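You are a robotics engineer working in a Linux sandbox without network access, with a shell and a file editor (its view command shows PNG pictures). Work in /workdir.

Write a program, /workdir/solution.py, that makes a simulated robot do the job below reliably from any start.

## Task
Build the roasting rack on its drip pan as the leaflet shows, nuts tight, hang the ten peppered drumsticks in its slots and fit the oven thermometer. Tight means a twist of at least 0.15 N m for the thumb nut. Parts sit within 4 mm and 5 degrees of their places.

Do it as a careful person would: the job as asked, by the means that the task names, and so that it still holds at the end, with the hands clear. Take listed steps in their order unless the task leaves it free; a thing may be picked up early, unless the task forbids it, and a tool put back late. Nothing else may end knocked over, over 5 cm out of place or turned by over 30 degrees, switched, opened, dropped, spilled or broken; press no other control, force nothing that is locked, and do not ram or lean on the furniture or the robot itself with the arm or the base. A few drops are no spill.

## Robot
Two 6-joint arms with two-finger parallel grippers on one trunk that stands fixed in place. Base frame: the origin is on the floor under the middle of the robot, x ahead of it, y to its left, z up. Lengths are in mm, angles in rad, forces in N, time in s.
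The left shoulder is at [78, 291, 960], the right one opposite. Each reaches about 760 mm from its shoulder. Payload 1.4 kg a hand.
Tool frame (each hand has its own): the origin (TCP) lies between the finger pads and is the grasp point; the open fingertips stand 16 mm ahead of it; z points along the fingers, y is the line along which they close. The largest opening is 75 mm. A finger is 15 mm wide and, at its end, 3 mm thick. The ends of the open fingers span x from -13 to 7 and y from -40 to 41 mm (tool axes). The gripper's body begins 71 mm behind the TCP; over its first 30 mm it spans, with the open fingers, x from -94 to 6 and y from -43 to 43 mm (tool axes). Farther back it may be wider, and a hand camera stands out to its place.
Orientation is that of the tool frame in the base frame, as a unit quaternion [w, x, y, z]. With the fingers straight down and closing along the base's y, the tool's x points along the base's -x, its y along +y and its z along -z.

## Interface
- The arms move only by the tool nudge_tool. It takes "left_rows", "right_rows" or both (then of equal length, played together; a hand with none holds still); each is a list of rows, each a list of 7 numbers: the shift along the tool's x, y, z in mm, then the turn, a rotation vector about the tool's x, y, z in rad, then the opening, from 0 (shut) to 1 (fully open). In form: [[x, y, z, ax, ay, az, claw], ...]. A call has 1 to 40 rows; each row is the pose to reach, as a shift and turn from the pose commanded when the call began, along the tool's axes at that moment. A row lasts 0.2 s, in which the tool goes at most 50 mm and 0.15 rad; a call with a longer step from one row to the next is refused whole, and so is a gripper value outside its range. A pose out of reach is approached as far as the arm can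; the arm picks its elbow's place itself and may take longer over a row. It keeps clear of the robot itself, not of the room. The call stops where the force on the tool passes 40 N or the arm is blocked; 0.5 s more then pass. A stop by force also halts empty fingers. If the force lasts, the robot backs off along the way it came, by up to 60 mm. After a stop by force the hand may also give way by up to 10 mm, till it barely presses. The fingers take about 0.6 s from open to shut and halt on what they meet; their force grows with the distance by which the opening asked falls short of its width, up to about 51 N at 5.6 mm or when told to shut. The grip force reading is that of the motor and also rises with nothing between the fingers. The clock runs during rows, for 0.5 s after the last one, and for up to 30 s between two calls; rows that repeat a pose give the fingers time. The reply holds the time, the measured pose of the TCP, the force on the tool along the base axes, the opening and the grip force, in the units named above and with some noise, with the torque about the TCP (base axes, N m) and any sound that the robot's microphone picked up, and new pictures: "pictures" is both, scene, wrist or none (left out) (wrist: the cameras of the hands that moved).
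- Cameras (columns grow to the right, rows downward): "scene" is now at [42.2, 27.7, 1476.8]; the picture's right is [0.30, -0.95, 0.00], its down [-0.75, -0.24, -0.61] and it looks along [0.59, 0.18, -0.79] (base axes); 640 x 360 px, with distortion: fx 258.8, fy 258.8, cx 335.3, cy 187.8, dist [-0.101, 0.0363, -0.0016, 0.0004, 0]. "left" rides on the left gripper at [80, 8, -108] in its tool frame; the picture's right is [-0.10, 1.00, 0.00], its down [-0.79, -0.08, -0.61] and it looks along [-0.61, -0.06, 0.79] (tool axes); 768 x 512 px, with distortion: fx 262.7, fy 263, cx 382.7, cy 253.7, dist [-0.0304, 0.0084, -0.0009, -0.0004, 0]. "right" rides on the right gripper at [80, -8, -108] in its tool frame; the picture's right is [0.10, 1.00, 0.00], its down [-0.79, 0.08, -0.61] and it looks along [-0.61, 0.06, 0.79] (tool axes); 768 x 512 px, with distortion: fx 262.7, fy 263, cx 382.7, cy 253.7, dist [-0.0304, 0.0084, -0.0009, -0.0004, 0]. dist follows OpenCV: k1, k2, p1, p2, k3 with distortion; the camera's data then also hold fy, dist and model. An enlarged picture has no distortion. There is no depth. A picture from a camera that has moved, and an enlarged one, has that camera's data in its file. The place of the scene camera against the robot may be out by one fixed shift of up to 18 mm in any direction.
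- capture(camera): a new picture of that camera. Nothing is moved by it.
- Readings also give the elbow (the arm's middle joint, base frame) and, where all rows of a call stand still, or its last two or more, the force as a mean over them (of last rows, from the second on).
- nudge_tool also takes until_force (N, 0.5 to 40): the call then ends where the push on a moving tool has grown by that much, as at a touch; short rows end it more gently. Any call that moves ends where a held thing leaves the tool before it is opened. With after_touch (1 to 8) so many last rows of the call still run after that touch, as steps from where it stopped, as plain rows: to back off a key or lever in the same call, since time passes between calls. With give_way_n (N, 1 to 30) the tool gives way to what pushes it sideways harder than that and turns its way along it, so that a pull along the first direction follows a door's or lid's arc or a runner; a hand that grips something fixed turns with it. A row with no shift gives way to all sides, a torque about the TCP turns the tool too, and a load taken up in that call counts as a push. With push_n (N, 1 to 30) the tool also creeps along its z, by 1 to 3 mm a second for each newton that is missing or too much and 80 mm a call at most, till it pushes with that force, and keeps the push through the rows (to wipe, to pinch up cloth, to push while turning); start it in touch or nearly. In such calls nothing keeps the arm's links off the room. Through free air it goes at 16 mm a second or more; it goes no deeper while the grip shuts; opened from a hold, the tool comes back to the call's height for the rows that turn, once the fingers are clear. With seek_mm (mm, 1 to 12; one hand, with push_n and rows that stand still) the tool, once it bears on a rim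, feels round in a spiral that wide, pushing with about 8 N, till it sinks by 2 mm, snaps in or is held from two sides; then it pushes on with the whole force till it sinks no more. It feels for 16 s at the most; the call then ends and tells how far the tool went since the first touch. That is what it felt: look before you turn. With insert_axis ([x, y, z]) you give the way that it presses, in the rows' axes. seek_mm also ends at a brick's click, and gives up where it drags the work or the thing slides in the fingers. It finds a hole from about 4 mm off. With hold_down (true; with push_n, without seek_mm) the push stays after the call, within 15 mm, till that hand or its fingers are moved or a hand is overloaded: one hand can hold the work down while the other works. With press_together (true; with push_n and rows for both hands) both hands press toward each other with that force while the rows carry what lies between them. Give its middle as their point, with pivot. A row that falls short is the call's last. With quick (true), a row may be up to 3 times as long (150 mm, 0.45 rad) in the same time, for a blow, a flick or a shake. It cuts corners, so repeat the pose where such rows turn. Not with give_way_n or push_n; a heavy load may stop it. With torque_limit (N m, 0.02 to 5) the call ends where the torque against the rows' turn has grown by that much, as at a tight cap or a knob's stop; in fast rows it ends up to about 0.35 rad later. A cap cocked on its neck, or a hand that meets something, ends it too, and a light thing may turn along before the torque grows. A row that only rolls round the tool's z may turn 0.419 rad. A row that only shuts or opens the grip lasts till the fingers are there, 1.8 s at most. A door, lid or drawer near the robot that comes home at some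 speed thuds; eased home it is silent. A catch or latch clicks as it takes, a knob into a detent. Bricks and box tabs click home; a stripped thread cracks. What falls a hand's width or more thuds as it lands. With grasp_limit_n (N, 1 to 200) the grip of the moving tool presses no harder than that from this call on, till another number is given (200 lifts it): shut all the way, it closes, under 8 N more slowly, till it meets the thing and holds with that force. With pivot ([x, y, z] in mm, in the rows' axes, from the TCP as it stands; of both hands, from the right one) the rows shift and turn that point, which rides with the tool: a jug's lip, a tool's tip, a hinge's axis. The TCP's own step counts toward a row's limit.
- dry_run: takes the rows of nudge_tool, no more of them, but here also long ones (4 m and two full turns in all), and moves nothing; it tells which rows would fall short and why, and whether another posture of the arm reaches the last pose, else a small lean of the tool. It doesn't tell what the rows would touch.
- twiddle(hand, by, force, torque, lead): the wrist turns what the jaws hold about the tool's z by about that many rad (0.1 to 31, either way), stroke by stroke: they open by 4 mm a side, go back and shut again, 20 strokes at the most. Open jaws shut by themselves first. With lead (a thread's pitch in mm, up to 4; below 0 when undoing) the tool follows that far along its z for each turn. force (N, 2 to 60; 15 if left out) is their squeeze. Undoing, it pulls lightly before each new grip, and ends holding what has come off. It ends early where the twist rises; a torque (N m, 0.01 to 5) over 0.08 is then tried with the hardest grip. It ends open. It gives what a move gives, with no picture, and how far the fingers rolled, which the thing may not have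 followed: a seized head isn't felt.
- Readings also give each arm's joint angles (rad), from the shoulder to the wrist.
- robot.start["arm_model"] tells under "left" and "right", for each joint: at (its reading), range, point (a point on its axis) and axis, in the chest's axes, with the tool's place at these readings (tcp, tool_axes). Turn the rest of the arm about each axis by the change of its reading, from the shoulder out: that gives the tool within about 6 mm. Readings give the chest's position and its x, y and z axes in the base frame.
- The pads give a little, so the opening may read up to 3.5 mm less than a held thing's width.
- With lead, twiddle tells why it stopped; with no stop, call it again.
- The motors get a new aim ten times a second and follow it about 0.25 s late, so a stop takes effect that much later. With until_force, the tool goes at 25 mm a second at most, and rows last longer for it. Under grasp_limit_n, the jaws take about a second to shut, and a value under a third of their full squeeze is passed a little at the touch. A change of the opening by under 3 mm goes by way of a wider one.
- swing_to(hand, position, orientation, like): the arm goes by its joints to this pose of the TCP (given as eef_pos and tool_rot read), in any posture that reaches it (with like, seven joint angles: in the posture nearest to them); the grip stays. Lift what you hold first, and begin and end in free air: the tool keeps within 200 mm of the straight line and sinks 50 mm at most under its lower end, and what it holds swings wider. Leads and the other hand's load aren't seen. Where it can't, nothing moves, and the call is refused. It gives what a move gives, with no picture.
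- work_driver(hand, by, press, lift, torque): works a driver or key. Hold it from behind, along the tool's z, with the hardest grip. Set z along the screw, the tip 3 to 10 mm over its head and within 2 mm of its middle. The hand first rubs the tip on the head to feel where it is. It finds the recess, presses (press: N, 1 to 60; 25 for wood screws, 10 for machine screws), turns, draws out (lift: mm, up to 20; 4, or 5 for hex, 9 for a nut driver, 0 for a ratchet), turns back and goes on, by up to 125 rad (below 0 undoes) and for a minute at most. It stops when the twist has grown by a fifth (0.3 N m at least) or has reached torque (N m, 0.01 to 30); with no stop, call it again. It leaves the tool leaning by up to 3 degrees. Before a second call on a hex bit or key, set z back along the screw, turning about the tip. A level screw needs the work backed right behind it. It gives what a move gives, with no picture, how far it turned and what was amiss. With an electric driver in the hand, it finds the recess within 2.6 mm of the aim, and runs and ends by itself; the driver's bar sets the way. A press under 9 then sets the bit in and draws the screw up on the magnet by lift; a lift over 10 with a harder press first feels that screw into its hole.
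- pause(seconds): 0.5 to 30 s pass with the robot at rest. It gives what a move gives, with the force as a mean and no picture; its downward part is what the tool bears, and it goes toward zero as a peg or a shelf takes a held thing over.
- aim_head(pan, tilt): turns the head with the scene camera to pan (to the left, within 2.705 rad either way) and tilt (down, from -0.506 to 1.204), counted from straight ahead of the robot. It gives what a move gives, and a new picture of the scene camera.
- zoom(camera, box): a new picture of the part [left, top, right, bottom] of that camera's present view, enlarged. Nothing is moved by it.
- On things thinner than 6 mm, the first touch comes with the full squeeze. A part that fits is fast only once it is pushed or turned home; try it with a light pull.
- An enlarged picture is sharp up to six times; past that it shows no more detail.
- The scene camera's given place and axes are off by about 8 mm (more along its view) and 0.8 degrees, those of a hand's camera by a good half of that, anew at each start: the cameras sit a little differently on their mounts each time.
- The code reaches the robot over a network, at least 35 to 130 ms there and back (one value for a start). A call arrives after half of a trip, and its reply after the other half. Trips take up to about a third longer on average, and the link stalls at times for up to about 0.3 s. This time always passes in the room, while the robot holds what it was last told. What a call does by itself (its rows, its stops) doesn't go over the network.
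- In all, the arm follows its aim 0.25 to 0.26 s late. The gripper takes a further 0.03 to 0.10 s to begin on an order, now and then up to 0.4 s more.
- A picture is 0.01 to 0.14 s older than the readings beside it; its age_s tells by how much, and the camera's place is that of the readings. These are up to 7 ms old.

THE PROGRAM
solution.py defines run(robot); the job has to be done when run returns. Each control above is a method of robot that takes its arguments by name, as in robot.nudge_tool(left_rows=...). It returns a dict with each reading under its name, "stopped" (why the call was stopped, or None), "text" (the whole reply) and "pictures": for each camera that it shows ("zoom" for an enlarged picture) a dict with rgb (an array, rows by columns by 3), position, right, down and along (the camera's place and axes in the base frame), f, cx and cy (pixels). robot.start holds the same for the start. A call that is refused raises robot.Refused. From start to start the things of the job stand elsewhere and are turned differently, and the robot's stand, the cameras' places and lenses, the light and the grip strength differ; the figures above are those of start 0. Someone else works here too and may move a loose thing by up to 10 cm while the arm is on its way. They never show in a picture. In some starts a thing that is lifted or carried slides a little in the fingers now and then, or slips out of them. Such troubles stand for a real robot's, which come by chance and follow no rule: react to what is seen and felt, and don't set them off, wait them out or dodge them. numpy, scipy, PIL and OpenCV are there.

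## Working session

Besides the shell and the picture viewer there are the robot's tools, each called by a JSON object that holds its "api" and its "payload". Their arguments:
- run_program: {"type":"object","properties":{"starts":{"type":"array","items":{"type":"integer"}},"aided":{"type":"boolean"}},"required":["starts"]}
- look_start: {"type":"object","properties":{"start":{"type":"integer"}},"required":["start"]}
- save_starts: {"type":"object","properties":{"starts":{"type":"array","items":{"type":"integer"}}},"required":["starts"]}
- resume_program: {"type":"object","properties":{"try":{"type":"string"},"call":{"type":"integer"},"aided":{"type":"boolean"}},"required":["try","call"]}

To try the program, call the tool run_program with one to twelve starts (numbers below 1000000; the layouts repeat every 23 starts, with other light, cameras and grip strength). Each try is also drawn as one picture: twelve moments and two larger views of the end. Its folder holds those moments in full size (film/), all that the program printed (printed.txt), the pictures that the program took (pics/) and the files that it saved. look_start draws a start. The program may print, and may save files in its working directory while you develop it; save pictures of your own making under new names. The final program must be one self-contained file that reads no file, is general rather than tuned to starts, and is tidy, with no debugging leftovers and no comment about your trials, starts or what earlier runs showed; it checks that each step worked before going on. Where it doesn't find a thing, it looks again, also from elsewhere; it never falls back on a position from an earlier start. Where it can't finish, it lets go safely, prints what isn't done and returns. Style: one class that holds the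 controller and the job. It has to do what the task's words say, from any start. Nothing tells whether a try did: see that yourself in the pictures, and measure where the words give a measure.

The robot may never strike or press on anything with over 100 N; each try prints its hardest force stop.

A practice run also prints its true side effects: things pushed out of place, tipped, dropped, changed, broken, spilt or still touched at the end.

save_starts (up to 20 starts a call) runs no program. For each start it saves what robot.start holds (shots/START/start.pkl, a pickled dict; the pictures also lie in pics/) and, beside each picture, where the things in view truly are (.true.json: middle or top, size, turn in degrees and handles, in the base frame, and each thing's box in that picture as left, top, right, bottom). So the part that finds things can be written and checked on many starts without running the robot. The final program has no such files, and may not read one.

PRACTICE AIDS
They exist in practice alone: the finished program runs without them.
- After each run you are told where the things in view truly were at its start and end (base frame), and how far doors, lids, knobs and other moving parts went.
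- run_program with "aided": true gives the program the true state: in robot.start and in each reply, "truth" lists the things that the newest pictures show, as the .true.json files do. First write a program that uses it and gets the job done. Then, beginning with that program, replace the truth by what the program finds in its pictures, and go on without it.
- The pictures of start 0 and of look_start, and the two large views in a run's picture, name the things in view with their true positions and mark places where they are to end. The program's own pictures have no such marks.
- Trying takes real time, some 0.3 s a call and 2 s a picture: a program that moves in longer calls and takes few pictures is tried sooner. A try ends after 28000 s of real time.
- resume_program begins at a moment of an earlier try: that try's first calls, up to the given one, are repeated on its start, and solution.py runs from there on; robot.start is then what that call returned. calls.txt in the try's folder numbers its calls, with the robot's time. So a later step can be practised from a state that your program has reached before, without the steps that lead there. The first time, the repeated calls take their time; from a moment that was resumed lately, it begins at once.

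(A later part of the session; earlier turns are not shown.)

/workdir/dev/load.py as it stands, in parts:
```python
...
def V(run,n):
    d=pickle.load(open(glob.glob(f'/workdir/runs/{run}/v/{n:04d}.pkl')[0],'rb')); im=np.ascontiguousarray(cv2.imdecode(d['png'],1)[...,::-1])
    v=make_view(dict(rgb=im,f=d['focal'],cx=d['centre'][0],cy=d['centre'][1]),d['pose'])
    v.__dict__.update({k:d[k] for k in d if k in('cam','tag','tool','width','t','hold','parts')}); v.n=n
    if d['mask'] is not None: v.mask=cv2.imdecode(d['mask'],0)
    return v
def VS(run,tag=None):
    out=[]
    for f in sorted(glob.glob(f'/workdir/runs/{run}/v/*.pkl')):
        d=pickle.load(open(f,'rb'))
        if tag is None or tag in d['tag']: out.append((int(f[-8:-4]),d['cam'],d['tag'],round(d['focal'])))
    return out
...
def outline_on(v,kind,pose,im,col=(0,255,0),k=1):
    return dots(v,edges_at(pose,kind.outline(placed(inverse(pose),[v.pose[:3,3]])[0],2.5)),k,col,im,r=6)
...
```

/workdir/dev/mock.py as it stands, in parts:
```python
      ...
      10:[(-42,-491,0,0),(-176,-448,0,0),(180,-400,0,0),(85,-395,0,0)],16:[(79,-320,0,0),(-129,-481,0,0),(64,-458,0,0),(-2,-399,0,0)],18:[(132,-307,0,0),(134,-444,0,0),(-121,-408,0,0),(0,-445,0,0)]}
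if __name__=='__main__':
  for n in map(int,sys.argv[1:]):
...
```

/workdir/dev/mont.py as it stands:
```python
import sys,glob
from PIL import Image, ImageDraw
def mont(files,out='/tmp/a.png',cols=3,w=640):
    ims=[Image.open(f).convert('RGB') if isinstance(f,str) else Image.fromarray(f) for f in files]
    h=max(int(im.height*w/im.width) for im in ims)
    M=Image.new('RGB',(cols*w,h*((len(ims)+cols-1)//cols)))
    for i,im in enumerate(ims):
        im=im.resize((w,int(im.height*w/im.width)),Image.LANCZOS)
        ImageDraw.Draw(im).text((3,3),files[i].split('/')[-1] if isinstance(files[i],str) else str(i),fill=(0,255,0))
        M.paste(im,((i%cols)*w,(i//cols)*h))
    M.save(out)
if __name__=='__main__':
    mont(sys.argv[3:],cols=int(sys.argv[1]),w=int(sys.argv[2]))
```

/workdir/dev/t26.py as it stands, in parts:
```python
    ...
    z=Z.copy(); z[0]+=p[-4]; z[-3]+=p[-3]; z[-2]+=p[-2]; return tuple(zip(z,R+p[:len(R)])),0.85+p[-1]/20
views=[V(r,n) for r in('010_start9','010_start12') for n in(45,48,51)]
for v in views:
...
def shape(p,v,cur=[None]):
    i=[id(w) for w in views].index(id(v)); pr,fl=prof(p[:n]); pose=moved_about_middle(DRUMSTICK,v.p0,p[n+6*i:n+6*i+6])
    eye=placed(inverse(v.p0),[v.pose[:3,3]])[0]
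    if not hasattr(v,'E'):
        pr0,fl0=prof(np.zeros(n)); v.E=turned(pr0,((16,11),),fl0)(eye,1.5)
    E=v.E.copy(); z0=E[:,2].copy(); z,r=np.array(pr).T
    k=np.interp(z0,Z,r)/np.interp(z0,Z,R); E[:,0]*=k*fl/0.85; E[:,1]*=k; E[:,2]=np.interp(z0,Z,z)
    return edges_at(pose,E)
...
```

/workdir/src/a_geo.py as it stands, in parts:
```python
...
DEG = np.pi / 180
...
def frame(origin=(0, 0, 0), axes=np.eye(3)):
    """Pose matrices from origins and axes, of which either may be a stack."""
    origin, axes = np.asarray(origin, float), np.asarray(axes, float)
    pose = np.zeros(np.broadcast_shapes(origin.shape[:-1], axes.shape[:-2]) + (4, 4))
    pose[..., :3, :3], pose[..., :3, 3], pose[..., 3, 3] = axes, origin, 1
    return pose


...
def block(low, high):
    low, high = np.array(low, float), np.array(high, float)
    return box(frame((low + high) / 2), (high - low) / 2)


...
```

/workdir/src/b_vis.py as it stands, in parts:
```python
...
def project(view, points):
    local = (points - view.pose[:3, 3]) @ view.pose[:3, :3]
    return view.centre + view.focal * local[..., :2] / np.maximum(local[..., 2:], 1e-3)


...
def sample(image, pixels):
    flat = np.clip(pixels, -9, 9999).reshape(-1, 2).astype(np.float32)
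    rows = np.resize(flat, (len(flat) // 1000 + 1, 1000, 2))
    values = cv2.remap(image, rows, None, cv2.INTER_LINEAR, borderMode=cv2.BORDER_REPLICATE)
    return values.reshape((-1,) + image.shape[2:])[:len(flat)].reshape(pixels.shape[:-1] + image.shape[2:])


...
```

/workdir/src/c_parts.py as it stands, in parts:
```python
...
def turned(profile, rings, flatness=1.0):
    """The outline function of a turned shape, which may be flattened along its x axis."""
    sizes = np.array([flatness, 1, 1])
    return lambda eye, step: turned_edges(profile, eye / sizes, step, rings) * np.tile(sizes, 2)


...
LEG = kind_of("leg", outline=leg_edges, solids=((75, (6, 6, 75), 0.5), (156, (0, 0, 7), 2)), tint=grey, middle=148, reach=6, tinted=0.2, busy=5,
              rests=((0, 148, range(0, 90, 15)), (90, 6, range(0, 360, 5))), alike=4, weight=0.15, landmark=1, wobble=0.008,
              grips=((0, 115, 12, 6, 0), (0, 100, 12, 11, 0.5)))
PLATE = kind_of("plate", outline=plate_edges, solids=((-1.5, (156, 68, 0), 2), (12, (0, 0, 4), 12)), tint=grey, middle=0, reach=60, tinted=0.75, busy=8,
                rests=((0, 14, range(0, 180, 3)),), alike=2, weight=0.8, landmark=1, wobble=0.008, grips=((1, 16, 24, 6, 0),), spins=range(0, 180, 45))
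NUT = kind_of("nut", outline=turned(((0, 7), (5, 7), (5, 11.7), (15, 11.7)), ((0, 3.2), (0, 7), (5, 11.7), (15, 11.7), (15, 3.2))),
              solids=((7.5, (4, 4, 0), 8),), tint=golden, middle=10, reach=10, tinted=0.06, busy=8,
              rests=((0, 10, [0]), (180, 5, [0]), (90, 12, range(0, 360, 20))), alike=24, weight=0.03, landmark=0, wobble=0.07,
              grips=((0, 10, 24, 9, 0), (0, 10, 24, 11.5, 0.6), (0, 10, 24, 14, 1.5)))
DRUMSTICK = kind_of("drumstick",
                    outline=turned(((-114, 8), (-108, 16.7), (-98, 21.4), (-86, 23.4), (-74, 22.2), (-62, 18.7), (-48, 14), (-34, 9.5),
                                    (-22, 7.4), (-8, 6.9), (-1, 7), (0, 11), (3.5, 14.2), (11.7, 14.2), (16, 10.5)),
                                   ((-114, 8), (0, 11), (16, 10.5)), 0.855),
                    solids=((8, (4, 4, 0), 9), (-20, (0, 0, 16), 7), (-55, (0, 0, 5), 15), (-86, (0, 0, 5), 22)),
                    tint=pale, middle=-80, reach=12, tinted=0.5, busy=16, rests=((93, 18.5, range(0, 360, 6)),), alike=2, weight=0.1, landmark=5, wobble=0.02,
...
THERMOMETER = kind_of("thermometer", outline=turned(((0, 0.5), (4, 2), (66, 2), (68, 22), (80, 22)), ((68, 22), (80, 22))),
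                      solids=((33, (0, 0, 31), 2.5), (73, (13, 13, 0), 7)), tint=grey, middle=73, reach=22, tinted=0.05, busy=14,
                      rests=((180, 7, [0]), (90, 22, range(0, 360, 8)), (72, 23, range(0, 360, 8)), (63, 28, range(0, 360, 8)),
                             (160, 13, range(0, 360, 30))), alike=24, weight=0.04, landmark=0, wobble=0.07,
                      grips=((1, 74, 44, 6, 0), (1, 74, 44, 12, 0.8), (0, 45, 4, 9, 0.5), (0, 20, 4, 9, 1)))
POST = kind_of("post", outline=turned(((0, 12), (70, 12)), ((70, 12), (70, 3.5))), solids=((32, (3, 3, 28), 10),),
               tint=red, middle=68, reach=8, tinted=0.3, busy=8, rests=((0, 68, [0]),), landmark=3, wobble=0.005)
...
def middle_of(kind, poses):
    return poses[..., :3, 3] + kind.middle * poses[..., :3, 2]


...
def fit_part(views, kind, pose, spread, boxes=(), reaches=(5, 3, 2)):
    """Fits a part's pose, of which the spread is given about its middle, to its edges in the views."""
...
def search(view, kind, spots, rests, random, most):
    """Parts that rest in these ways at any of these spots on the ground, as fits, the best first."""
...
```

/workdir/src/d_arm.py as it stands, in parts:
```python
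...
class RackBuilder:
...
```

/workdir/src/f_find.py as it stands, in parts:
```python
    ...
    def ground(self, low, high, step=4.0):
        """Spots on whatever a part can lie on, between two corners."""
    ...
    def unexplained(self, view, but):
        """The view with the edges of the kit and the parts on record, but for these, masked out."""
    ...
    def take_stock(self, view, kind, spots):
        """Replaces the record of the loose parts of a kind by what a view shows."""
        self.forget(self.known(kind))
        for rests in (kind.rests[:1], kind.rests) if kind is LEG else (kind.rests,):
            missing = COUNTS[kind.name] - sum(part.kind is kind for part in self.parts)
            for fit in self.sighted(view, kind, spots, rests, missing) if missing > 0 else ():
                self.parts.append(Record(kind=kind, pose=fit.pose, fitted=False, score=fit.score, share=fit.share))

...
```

View /tmp/a.png

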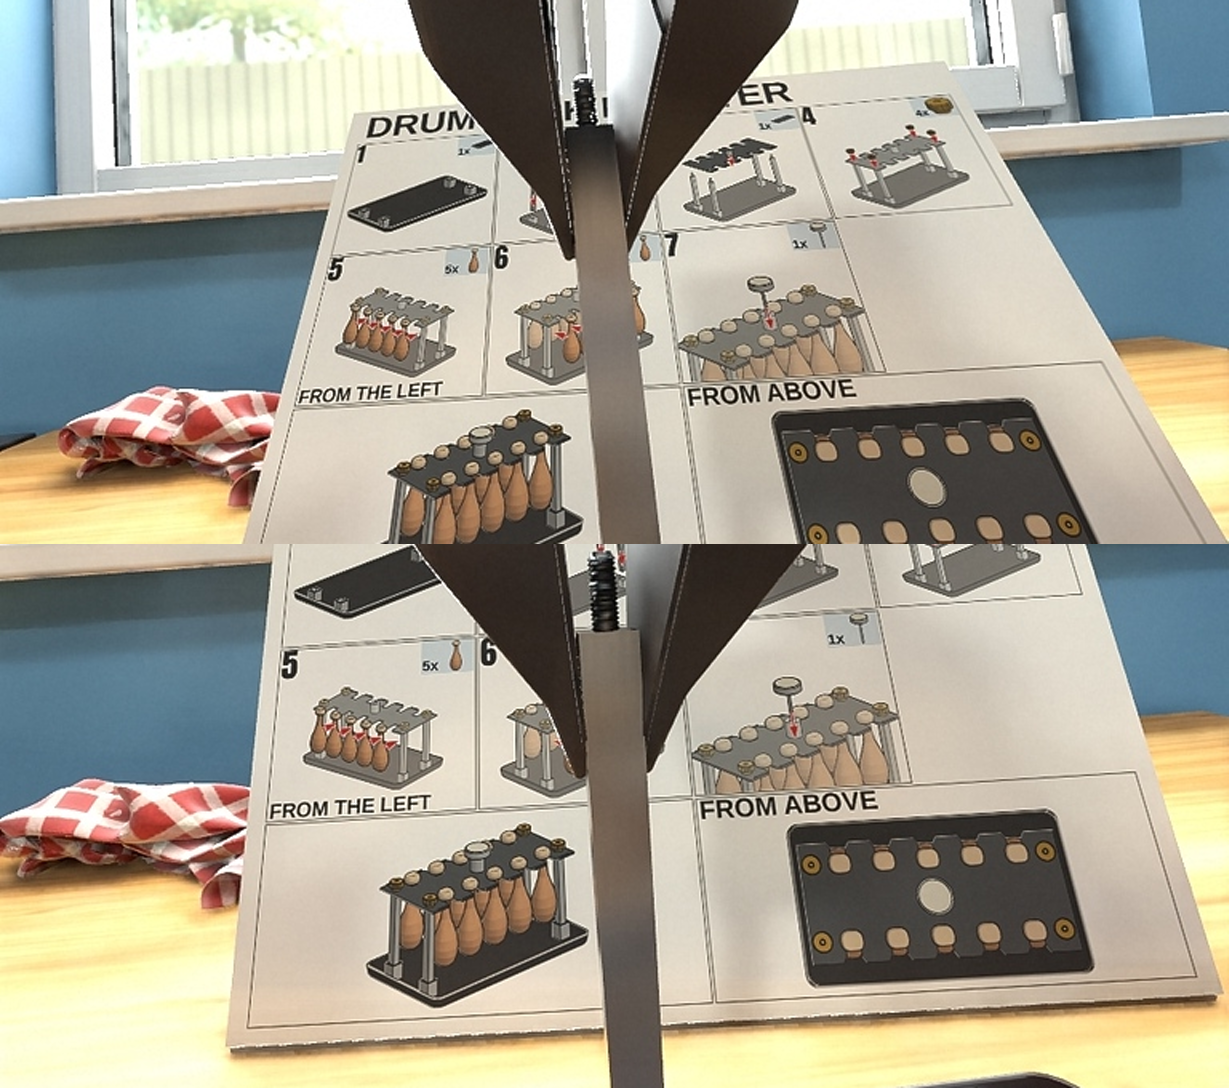

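```bash
cd /workdir/dev; cat > t32.py <<'E'
from load import *
RUNS=['011_start0','011_start1','011_start2','010_start3','011_start4','011_start5','011_start6','011_start7','010_start9','011_start10','011_start12','011_start13']
def pano(run):
    for n,cam,tag,f in VS(run):
        if cam=='scene':
            v=V(run,n)
            if v.image.shape[1]>900: return v
def top(v,z=752,k=1.0,lo=(-240,-620),hi=(360,-60)):
    x,y=np.meshgrid(np.arange(hi[0],lo[0],-1/k),np.arange(hi[1],lo[1],-1/k),indexing='ij')
    return sample(v.image,project(v,np.dstack([x,y,0*x+z])))
if __name__=='__main__':
    ims=[]
    for r in RUNS[int(sys.argv[1]):int(sys.argv[2])]:
        v=pano(r); im=top(v).copy(); cv2.putText(im,r,(5,20),0,0.6,(0,255,0),2); ims.append(im)
        for x in range(-200,400,100): cv2.putText(im,str(x),(0,360-x),0,0.35,(255,255,255),1)
        for y in range(-100,-620,-100): cv2.putText(im,str(y),(-60-y-10,595),0,0.35,(255,255,255),1)
    cv2.imwrite('/tmp/a.png',np.vstack([np.hstack(ims[i:i+3]) for i in range(0,len(ims),3)])[...,::-1])
E
python t32.py 0 6
```

```text
(no output)
```

View /tmp/a.png

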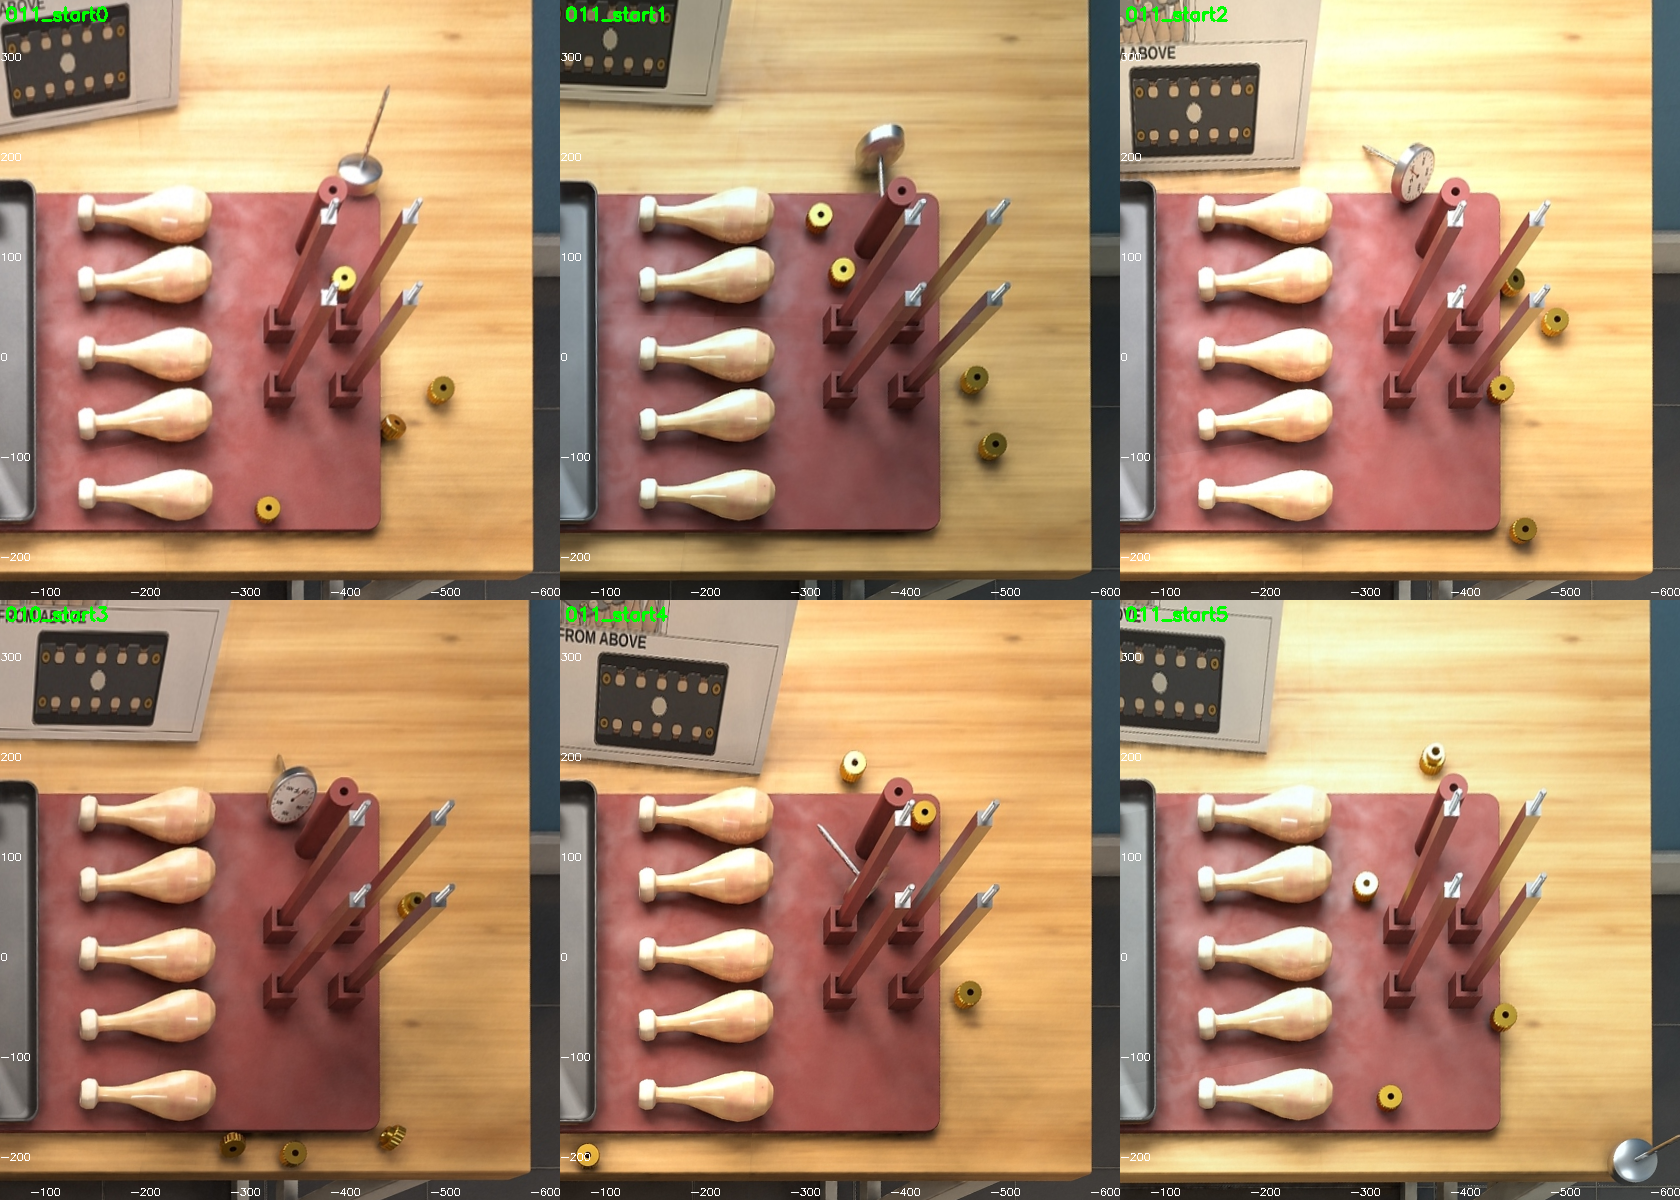

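```bash
cd /workdir/dev; cat > t33.py <<'E'
from t32 import *
import load
def builder(run):
    b=RackBuilder.__new__(RackBuilder); b.random=np.random.default_rng(0); b.parts=[]
    b.obstacles={"leaflet": [block((212, -230, 700), (400, 230, 1010))]}
    return b
ims=[]
for r in RUNS[int(sys.argv[1]):int(sys.argv[2])]:
    v=pano(r); b=builder(r); low, high = (-235, -610), (350, 520); t=time.time()
    for k in (PLATE,DRUMSTICK,LEG,POST): b.take_stock(v,k,b.ground(low,high))
    im=v.image.copy(); txt=[]
    for k,n,col in ((THERMOMETER,3,(0,255,255)),(NUT,6,(0,255,0))):
        fits=search(b.unexplained(v,()),k,b.ground(low,high),k.rests,b.random,n); got=[]
        for f in fits:
            m=middle_of(k,f.pose)
            if all(np.linalg.norm(m-g)>20 for g in got) and len(got)<n:
                got.append(m); outline_on(v,k,f.pose,im,col); txt.append((m,'%s%.2f/%.2f t%d'%(k.name[0],f.score,f.share,np.arccos(np.clip(f.pose[2,2],-1,1))/DEG),col))
    v.image=im; im=top(v).copy(); cv2.putText(im,r,(5,20),0,0.6,(0,255,0),2); ims.append(im)
    for m,s,col in txt:
        p=(int(np.clip(-60-m[1]-110,0,440)),int(np.clip(360-m[0]+(22 if s[0]=='n' else -22),10,595))); cv2.putText(im,s,p,0,0.42,(0,0,0),3); cv2.putText(im,s,p,0,0.42,col,1)
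    print(r,time.time()-t)
cv2.imwrite('/tmp/%s.png'%sys.argv[3],np.vstack([np.hstack(ims[i:i+3]) for i in range(0,len(ims),3)])[...,::-1])
E
export OMP_NUM_THREADS=1; python t33.py 0 6 a & python t33.py 6 12 b; wait
```

```text
011_start6 14.872977256774902
011_start7 19.792025804519653
010_start9 11.187906742095947
011_start10 19.993160486221313
011_start12 19.587233066558838
011_start13 19.32156538963318
011_start0 20.095617532730103
011_start1 14.829455852508545
011_start2 23.910248279571533
010_start3 17.567782640457153
011_start4 16.98754334449768
011_start5 22.006192684173584
```

View /tmp/b.png

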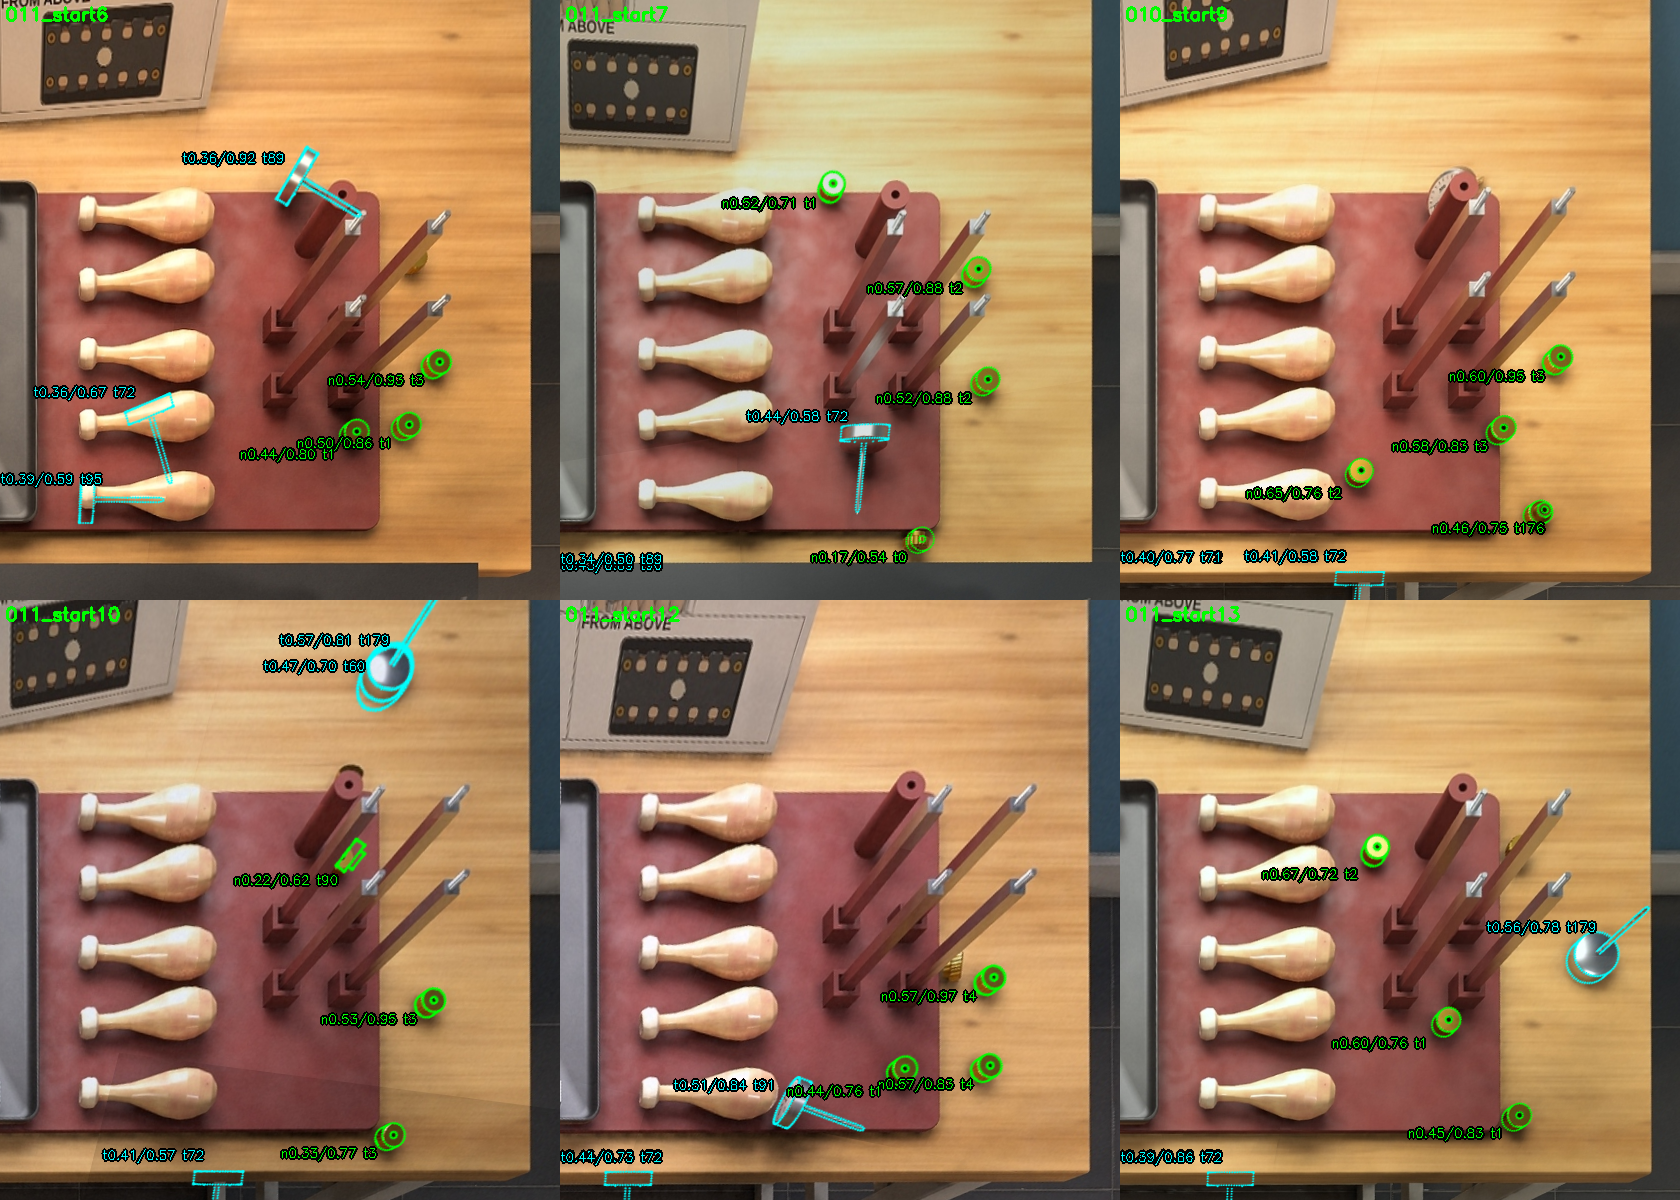

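```bash
cd /workdir; for r in runs/011_start*; do echo $r $(grep -m1 "stock drum" $r/log.txt | grep -o " t[0-9]* y" | wc -l) $(grep -m1 "stock leg" $r/log.txt | grep -o " t[0-9]* y" | wc -l) $(grep -m1 "stock post" $r/log.txt | grep -o " t[0-9]* y" | wc -l); done; grep -m1 "stock drum" runs/011_start6/log.txt; cd dev; python - <<'E'
from t32 import *
for r in RUNS:
    v=pano(r); g=lambda P:np.median(sample(v.soft,project(v,np.array(P,float))),0)
    wood=g([(x,y,740) for x in range(-100,300,10) for y in (-560,-540,-520,-470)]); mat=g([(x,y,750) for x in range(-150,150,10) for y in (-110,110,-290,285)])
    meat=[g([(x+dx,s*y,785) for dx in(-5,0,5) for y in range(215,245,4)]) for s in(-1,1) for x in(-141,-2,135)]
    print(r,wood.round(),mat.round(),' '.join('%.2f/%.2f/%d'%(m[1]/m[0],m[2]/m[1],m[1]) for m in meat),'wood %.2f/%.2f'%(wood[1]/wood[0],wood[2]/wood[1]),'mat %.2f/%.2f'%(mat[1]/mat[0],mat[2]/mat[1]))
E
```

```text
runs/011_start0 10 4 1
runs/011_start1 10 4 1
runs/011_start10 10 4 1
runs/011_start12 10 4 1
runs/011_start13 10 4 1
runs/011_start2 10 4 1
runs/011_start4 10 4 1
runs/011_start5 10 4 1
runs/011_start6 6 4 1
runs/011_start7 10 4 1
[12 14s] stock drumstick [  74.  -232.6  768.1] t93 y93 0.69 [ 74.3 229.6 767.8] t92 y-95 0.68 [ -3.3 229.4 768.1] t93 y-88 0.67 [-64.8 229.4 768.1] t92 y-94 0.67 [ 133.1 -232.6  768. ] t93 y87 0.66 [132.7 229.8 768. ] t92 y-87 0.62
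011_start0 [247. 196. 130.] [186. 114. 110.] 0.97/0.87/246 1.00/0.99/254 1.00/1.00/254 1.00/0.95/254 1.00/0.99/254 1.00/1.00/254 wood 0.80/0.66 mat 0.61/0.96
011_start1 [196. 162. 104.] [147.  98.  99.] 0.92/0.82/214 1.04/0.94/249 1.05/0.97/253 1.02/0.89/244 1.05/0.94/253 1.06/0.99/254 wood 0.83/0.64 mat 0.67/1.01
011_start2 [254. 220. 148.] [199. 126. 123.] 1.00/0.95/254 1.00/1.00/254 1.00/1.00/254 1.00/0.99/254 1.00/1.00/254 1.00/1.00/254 wood 0.87/0.67 mat 0.63/0.98
010_start3 [205. 150.  90.] [149.  85.  80.] 0.80/0.76/196 0.91/0.84/231 0.92/0.85/233 0.91/0.81/230 0.96/0.87/243 0.97/0.90/246 wood 0.73/0.60 mat 0.57/0.94
011_start4 [237. 177. 105.] [170. 102.  94.] 0.93/0.79/235 1.00/0.93/254 1.00/0.95/253 0.92/0.79/233 1.00/0.91/254 1.00/0.99/254 wood 0.75/0.60 mat 0.60/0.92
011_start5 [240. 205. 137.] [178. 117. 111.] 1.01/0.88/249 1.03/0.98/253 1.03/0.99/253 1.03/0.96/253 1.03/1.00/253 1.03/1.00/253 wood 0.85/0.67 mat 0.66/0.95
011_start6 [215. 150.  83.] [160.  87.  76.] 0.77/0.71/194 0.93/0.80/236 0.97/0.83/246 0.88/0.75/222 0.95/0.80/241 1.00/0.89/253 wood 0.70/0.56 mat 0.55/0.87
011_start7 [212. 175. 111.] [160. 101.  93.] 1.00/0.85/218 1.02/0.97/222 1.02/0.98/223 1.02/0.95/222 1.03/0.99/223 1.03/1.00/223 wood 0.83/0.63 mat 0.64/0.91
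010_start9 [234. 176. 102.] [175. 105.  93.] 0.93/0.79/230 0.99/0.92/244 0.99/0.95/245 0.99/0.90/244 0.99/0.96/245 0.99/0.98/245 wood 0.75/0.58 mat 0.60/0.88
011_start10 [194. 149.  97.] [140.  87.  88.] 0.81/0.80/173 0.96/0.89/219 1.01/0.97/231 0.98/0.92/225 1.01/1.00/232 1.01/1.01/232 wood 0.77/0.66 mat 0.62/1.01
011_start12 [212. 160. 106.] [155.  94.  97.] 0.84/0.82/206 0.91/0.88/228 0.94/0.92/236 0.97/0.96/243 0.99/1.00/248 0.99/1.01/249 wood 0.75/0.66 mat 0.61/1.03
011_start13 [204. 158.  96.] [152.  96.  90.] 0.90/0.78/217 1.01/0.90/247 1.01/0.91/247 1.00/0.87/245 1.04/0.96/253 1.04/0.98/254 wood 0.78/0.61 mat 0.63/0.94
```

```bash
cd /workdir/dev; cat > t34.py <<'E'
from load import *
import copy
ns=[243,252,260,268,276,284,294,303,311,320,328,336,344,354]
vs=[V('013_start1',n) for n in ns]
for name,prof,rings in (('old',((0, 7), (5, 7), (5, 11.7), (15, 11.7)), ((0, 3.2), (0, 7), (5, 11.7), (15, 11.7), (15, 3.2))),
    ('b',((0, 7), (5, 7), (5, 11.7), (14, 11.7),(15,10.7)), ((0, 3.2), (0, 7), (5, 11.7), (15, 10.7), (15, 3.2))),
    ('c',((0, 7), (5, 7), (5, 11.7), (14, 11.7),(15,11)), ((0, 3.2), (0, 7), (5.5, 11.7), (15, 11), (15, 3.2))),
    ('d',((0, 7), (5, 7), (5, 11.7), (15, 11.7),(16,11)), ((0, 3.2), (0, 7), (5, 11.7), (16, 11), (16, 3.2)))):
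    k=copy.copy(NUT); k.outline=turned(prof,rings); out=[]
    for i,v in enumerate(vs):
        f=fit_part([v],k,frame((-143,-45,907+6.2-0.5*i)),np.diag([0.5,0.5,1.5,0.003,0.003,0.01])**2,(),(5,3,2,2)); out.append((*(f.pose[:3,3]-[-143,-45,907]),f.share))
    out=np.array(out); print(name,out[:,2].round(1),out[:,[0,1,3]].mean(0))
v=vs[-1]; cv2.imwrite('/tmp/a.png',np.hstack([(255*(cv2.resize(x.image[100:480,200:580],None,fx=2,fy=2)/255.)**0.55).astype(np.uint8) for x in (vs[0],v)])[...,::-1])
E
python t34.py
```

```text
old [ 5.6  5.3  5.   5.8  5.1  4.   2.3  3.   1.1  0.9  0.7  0.8  0.1 -0.6] [0.35 0.3  0.42]
b [7.6 7.1 6.5 5.8 5.  4.7 4.  4.4 3.3 2.8 2.5 1.7 1.4 1.7] [-0.15  0.85  0.64]
c [6.5 5.7 5.2 4.7 4.1 3.8 3.1 3.  2.2 1.6 1.3 0.7 0.2 0.1] [0.46 0.53 0.69]
d [ 5.4  4.6  4.   3.6  3.   2.8  2.1  1.9  1.1  0.5  0.2 -0.4 -0.9 -1. ] [0.56 0.47 0.57]
```

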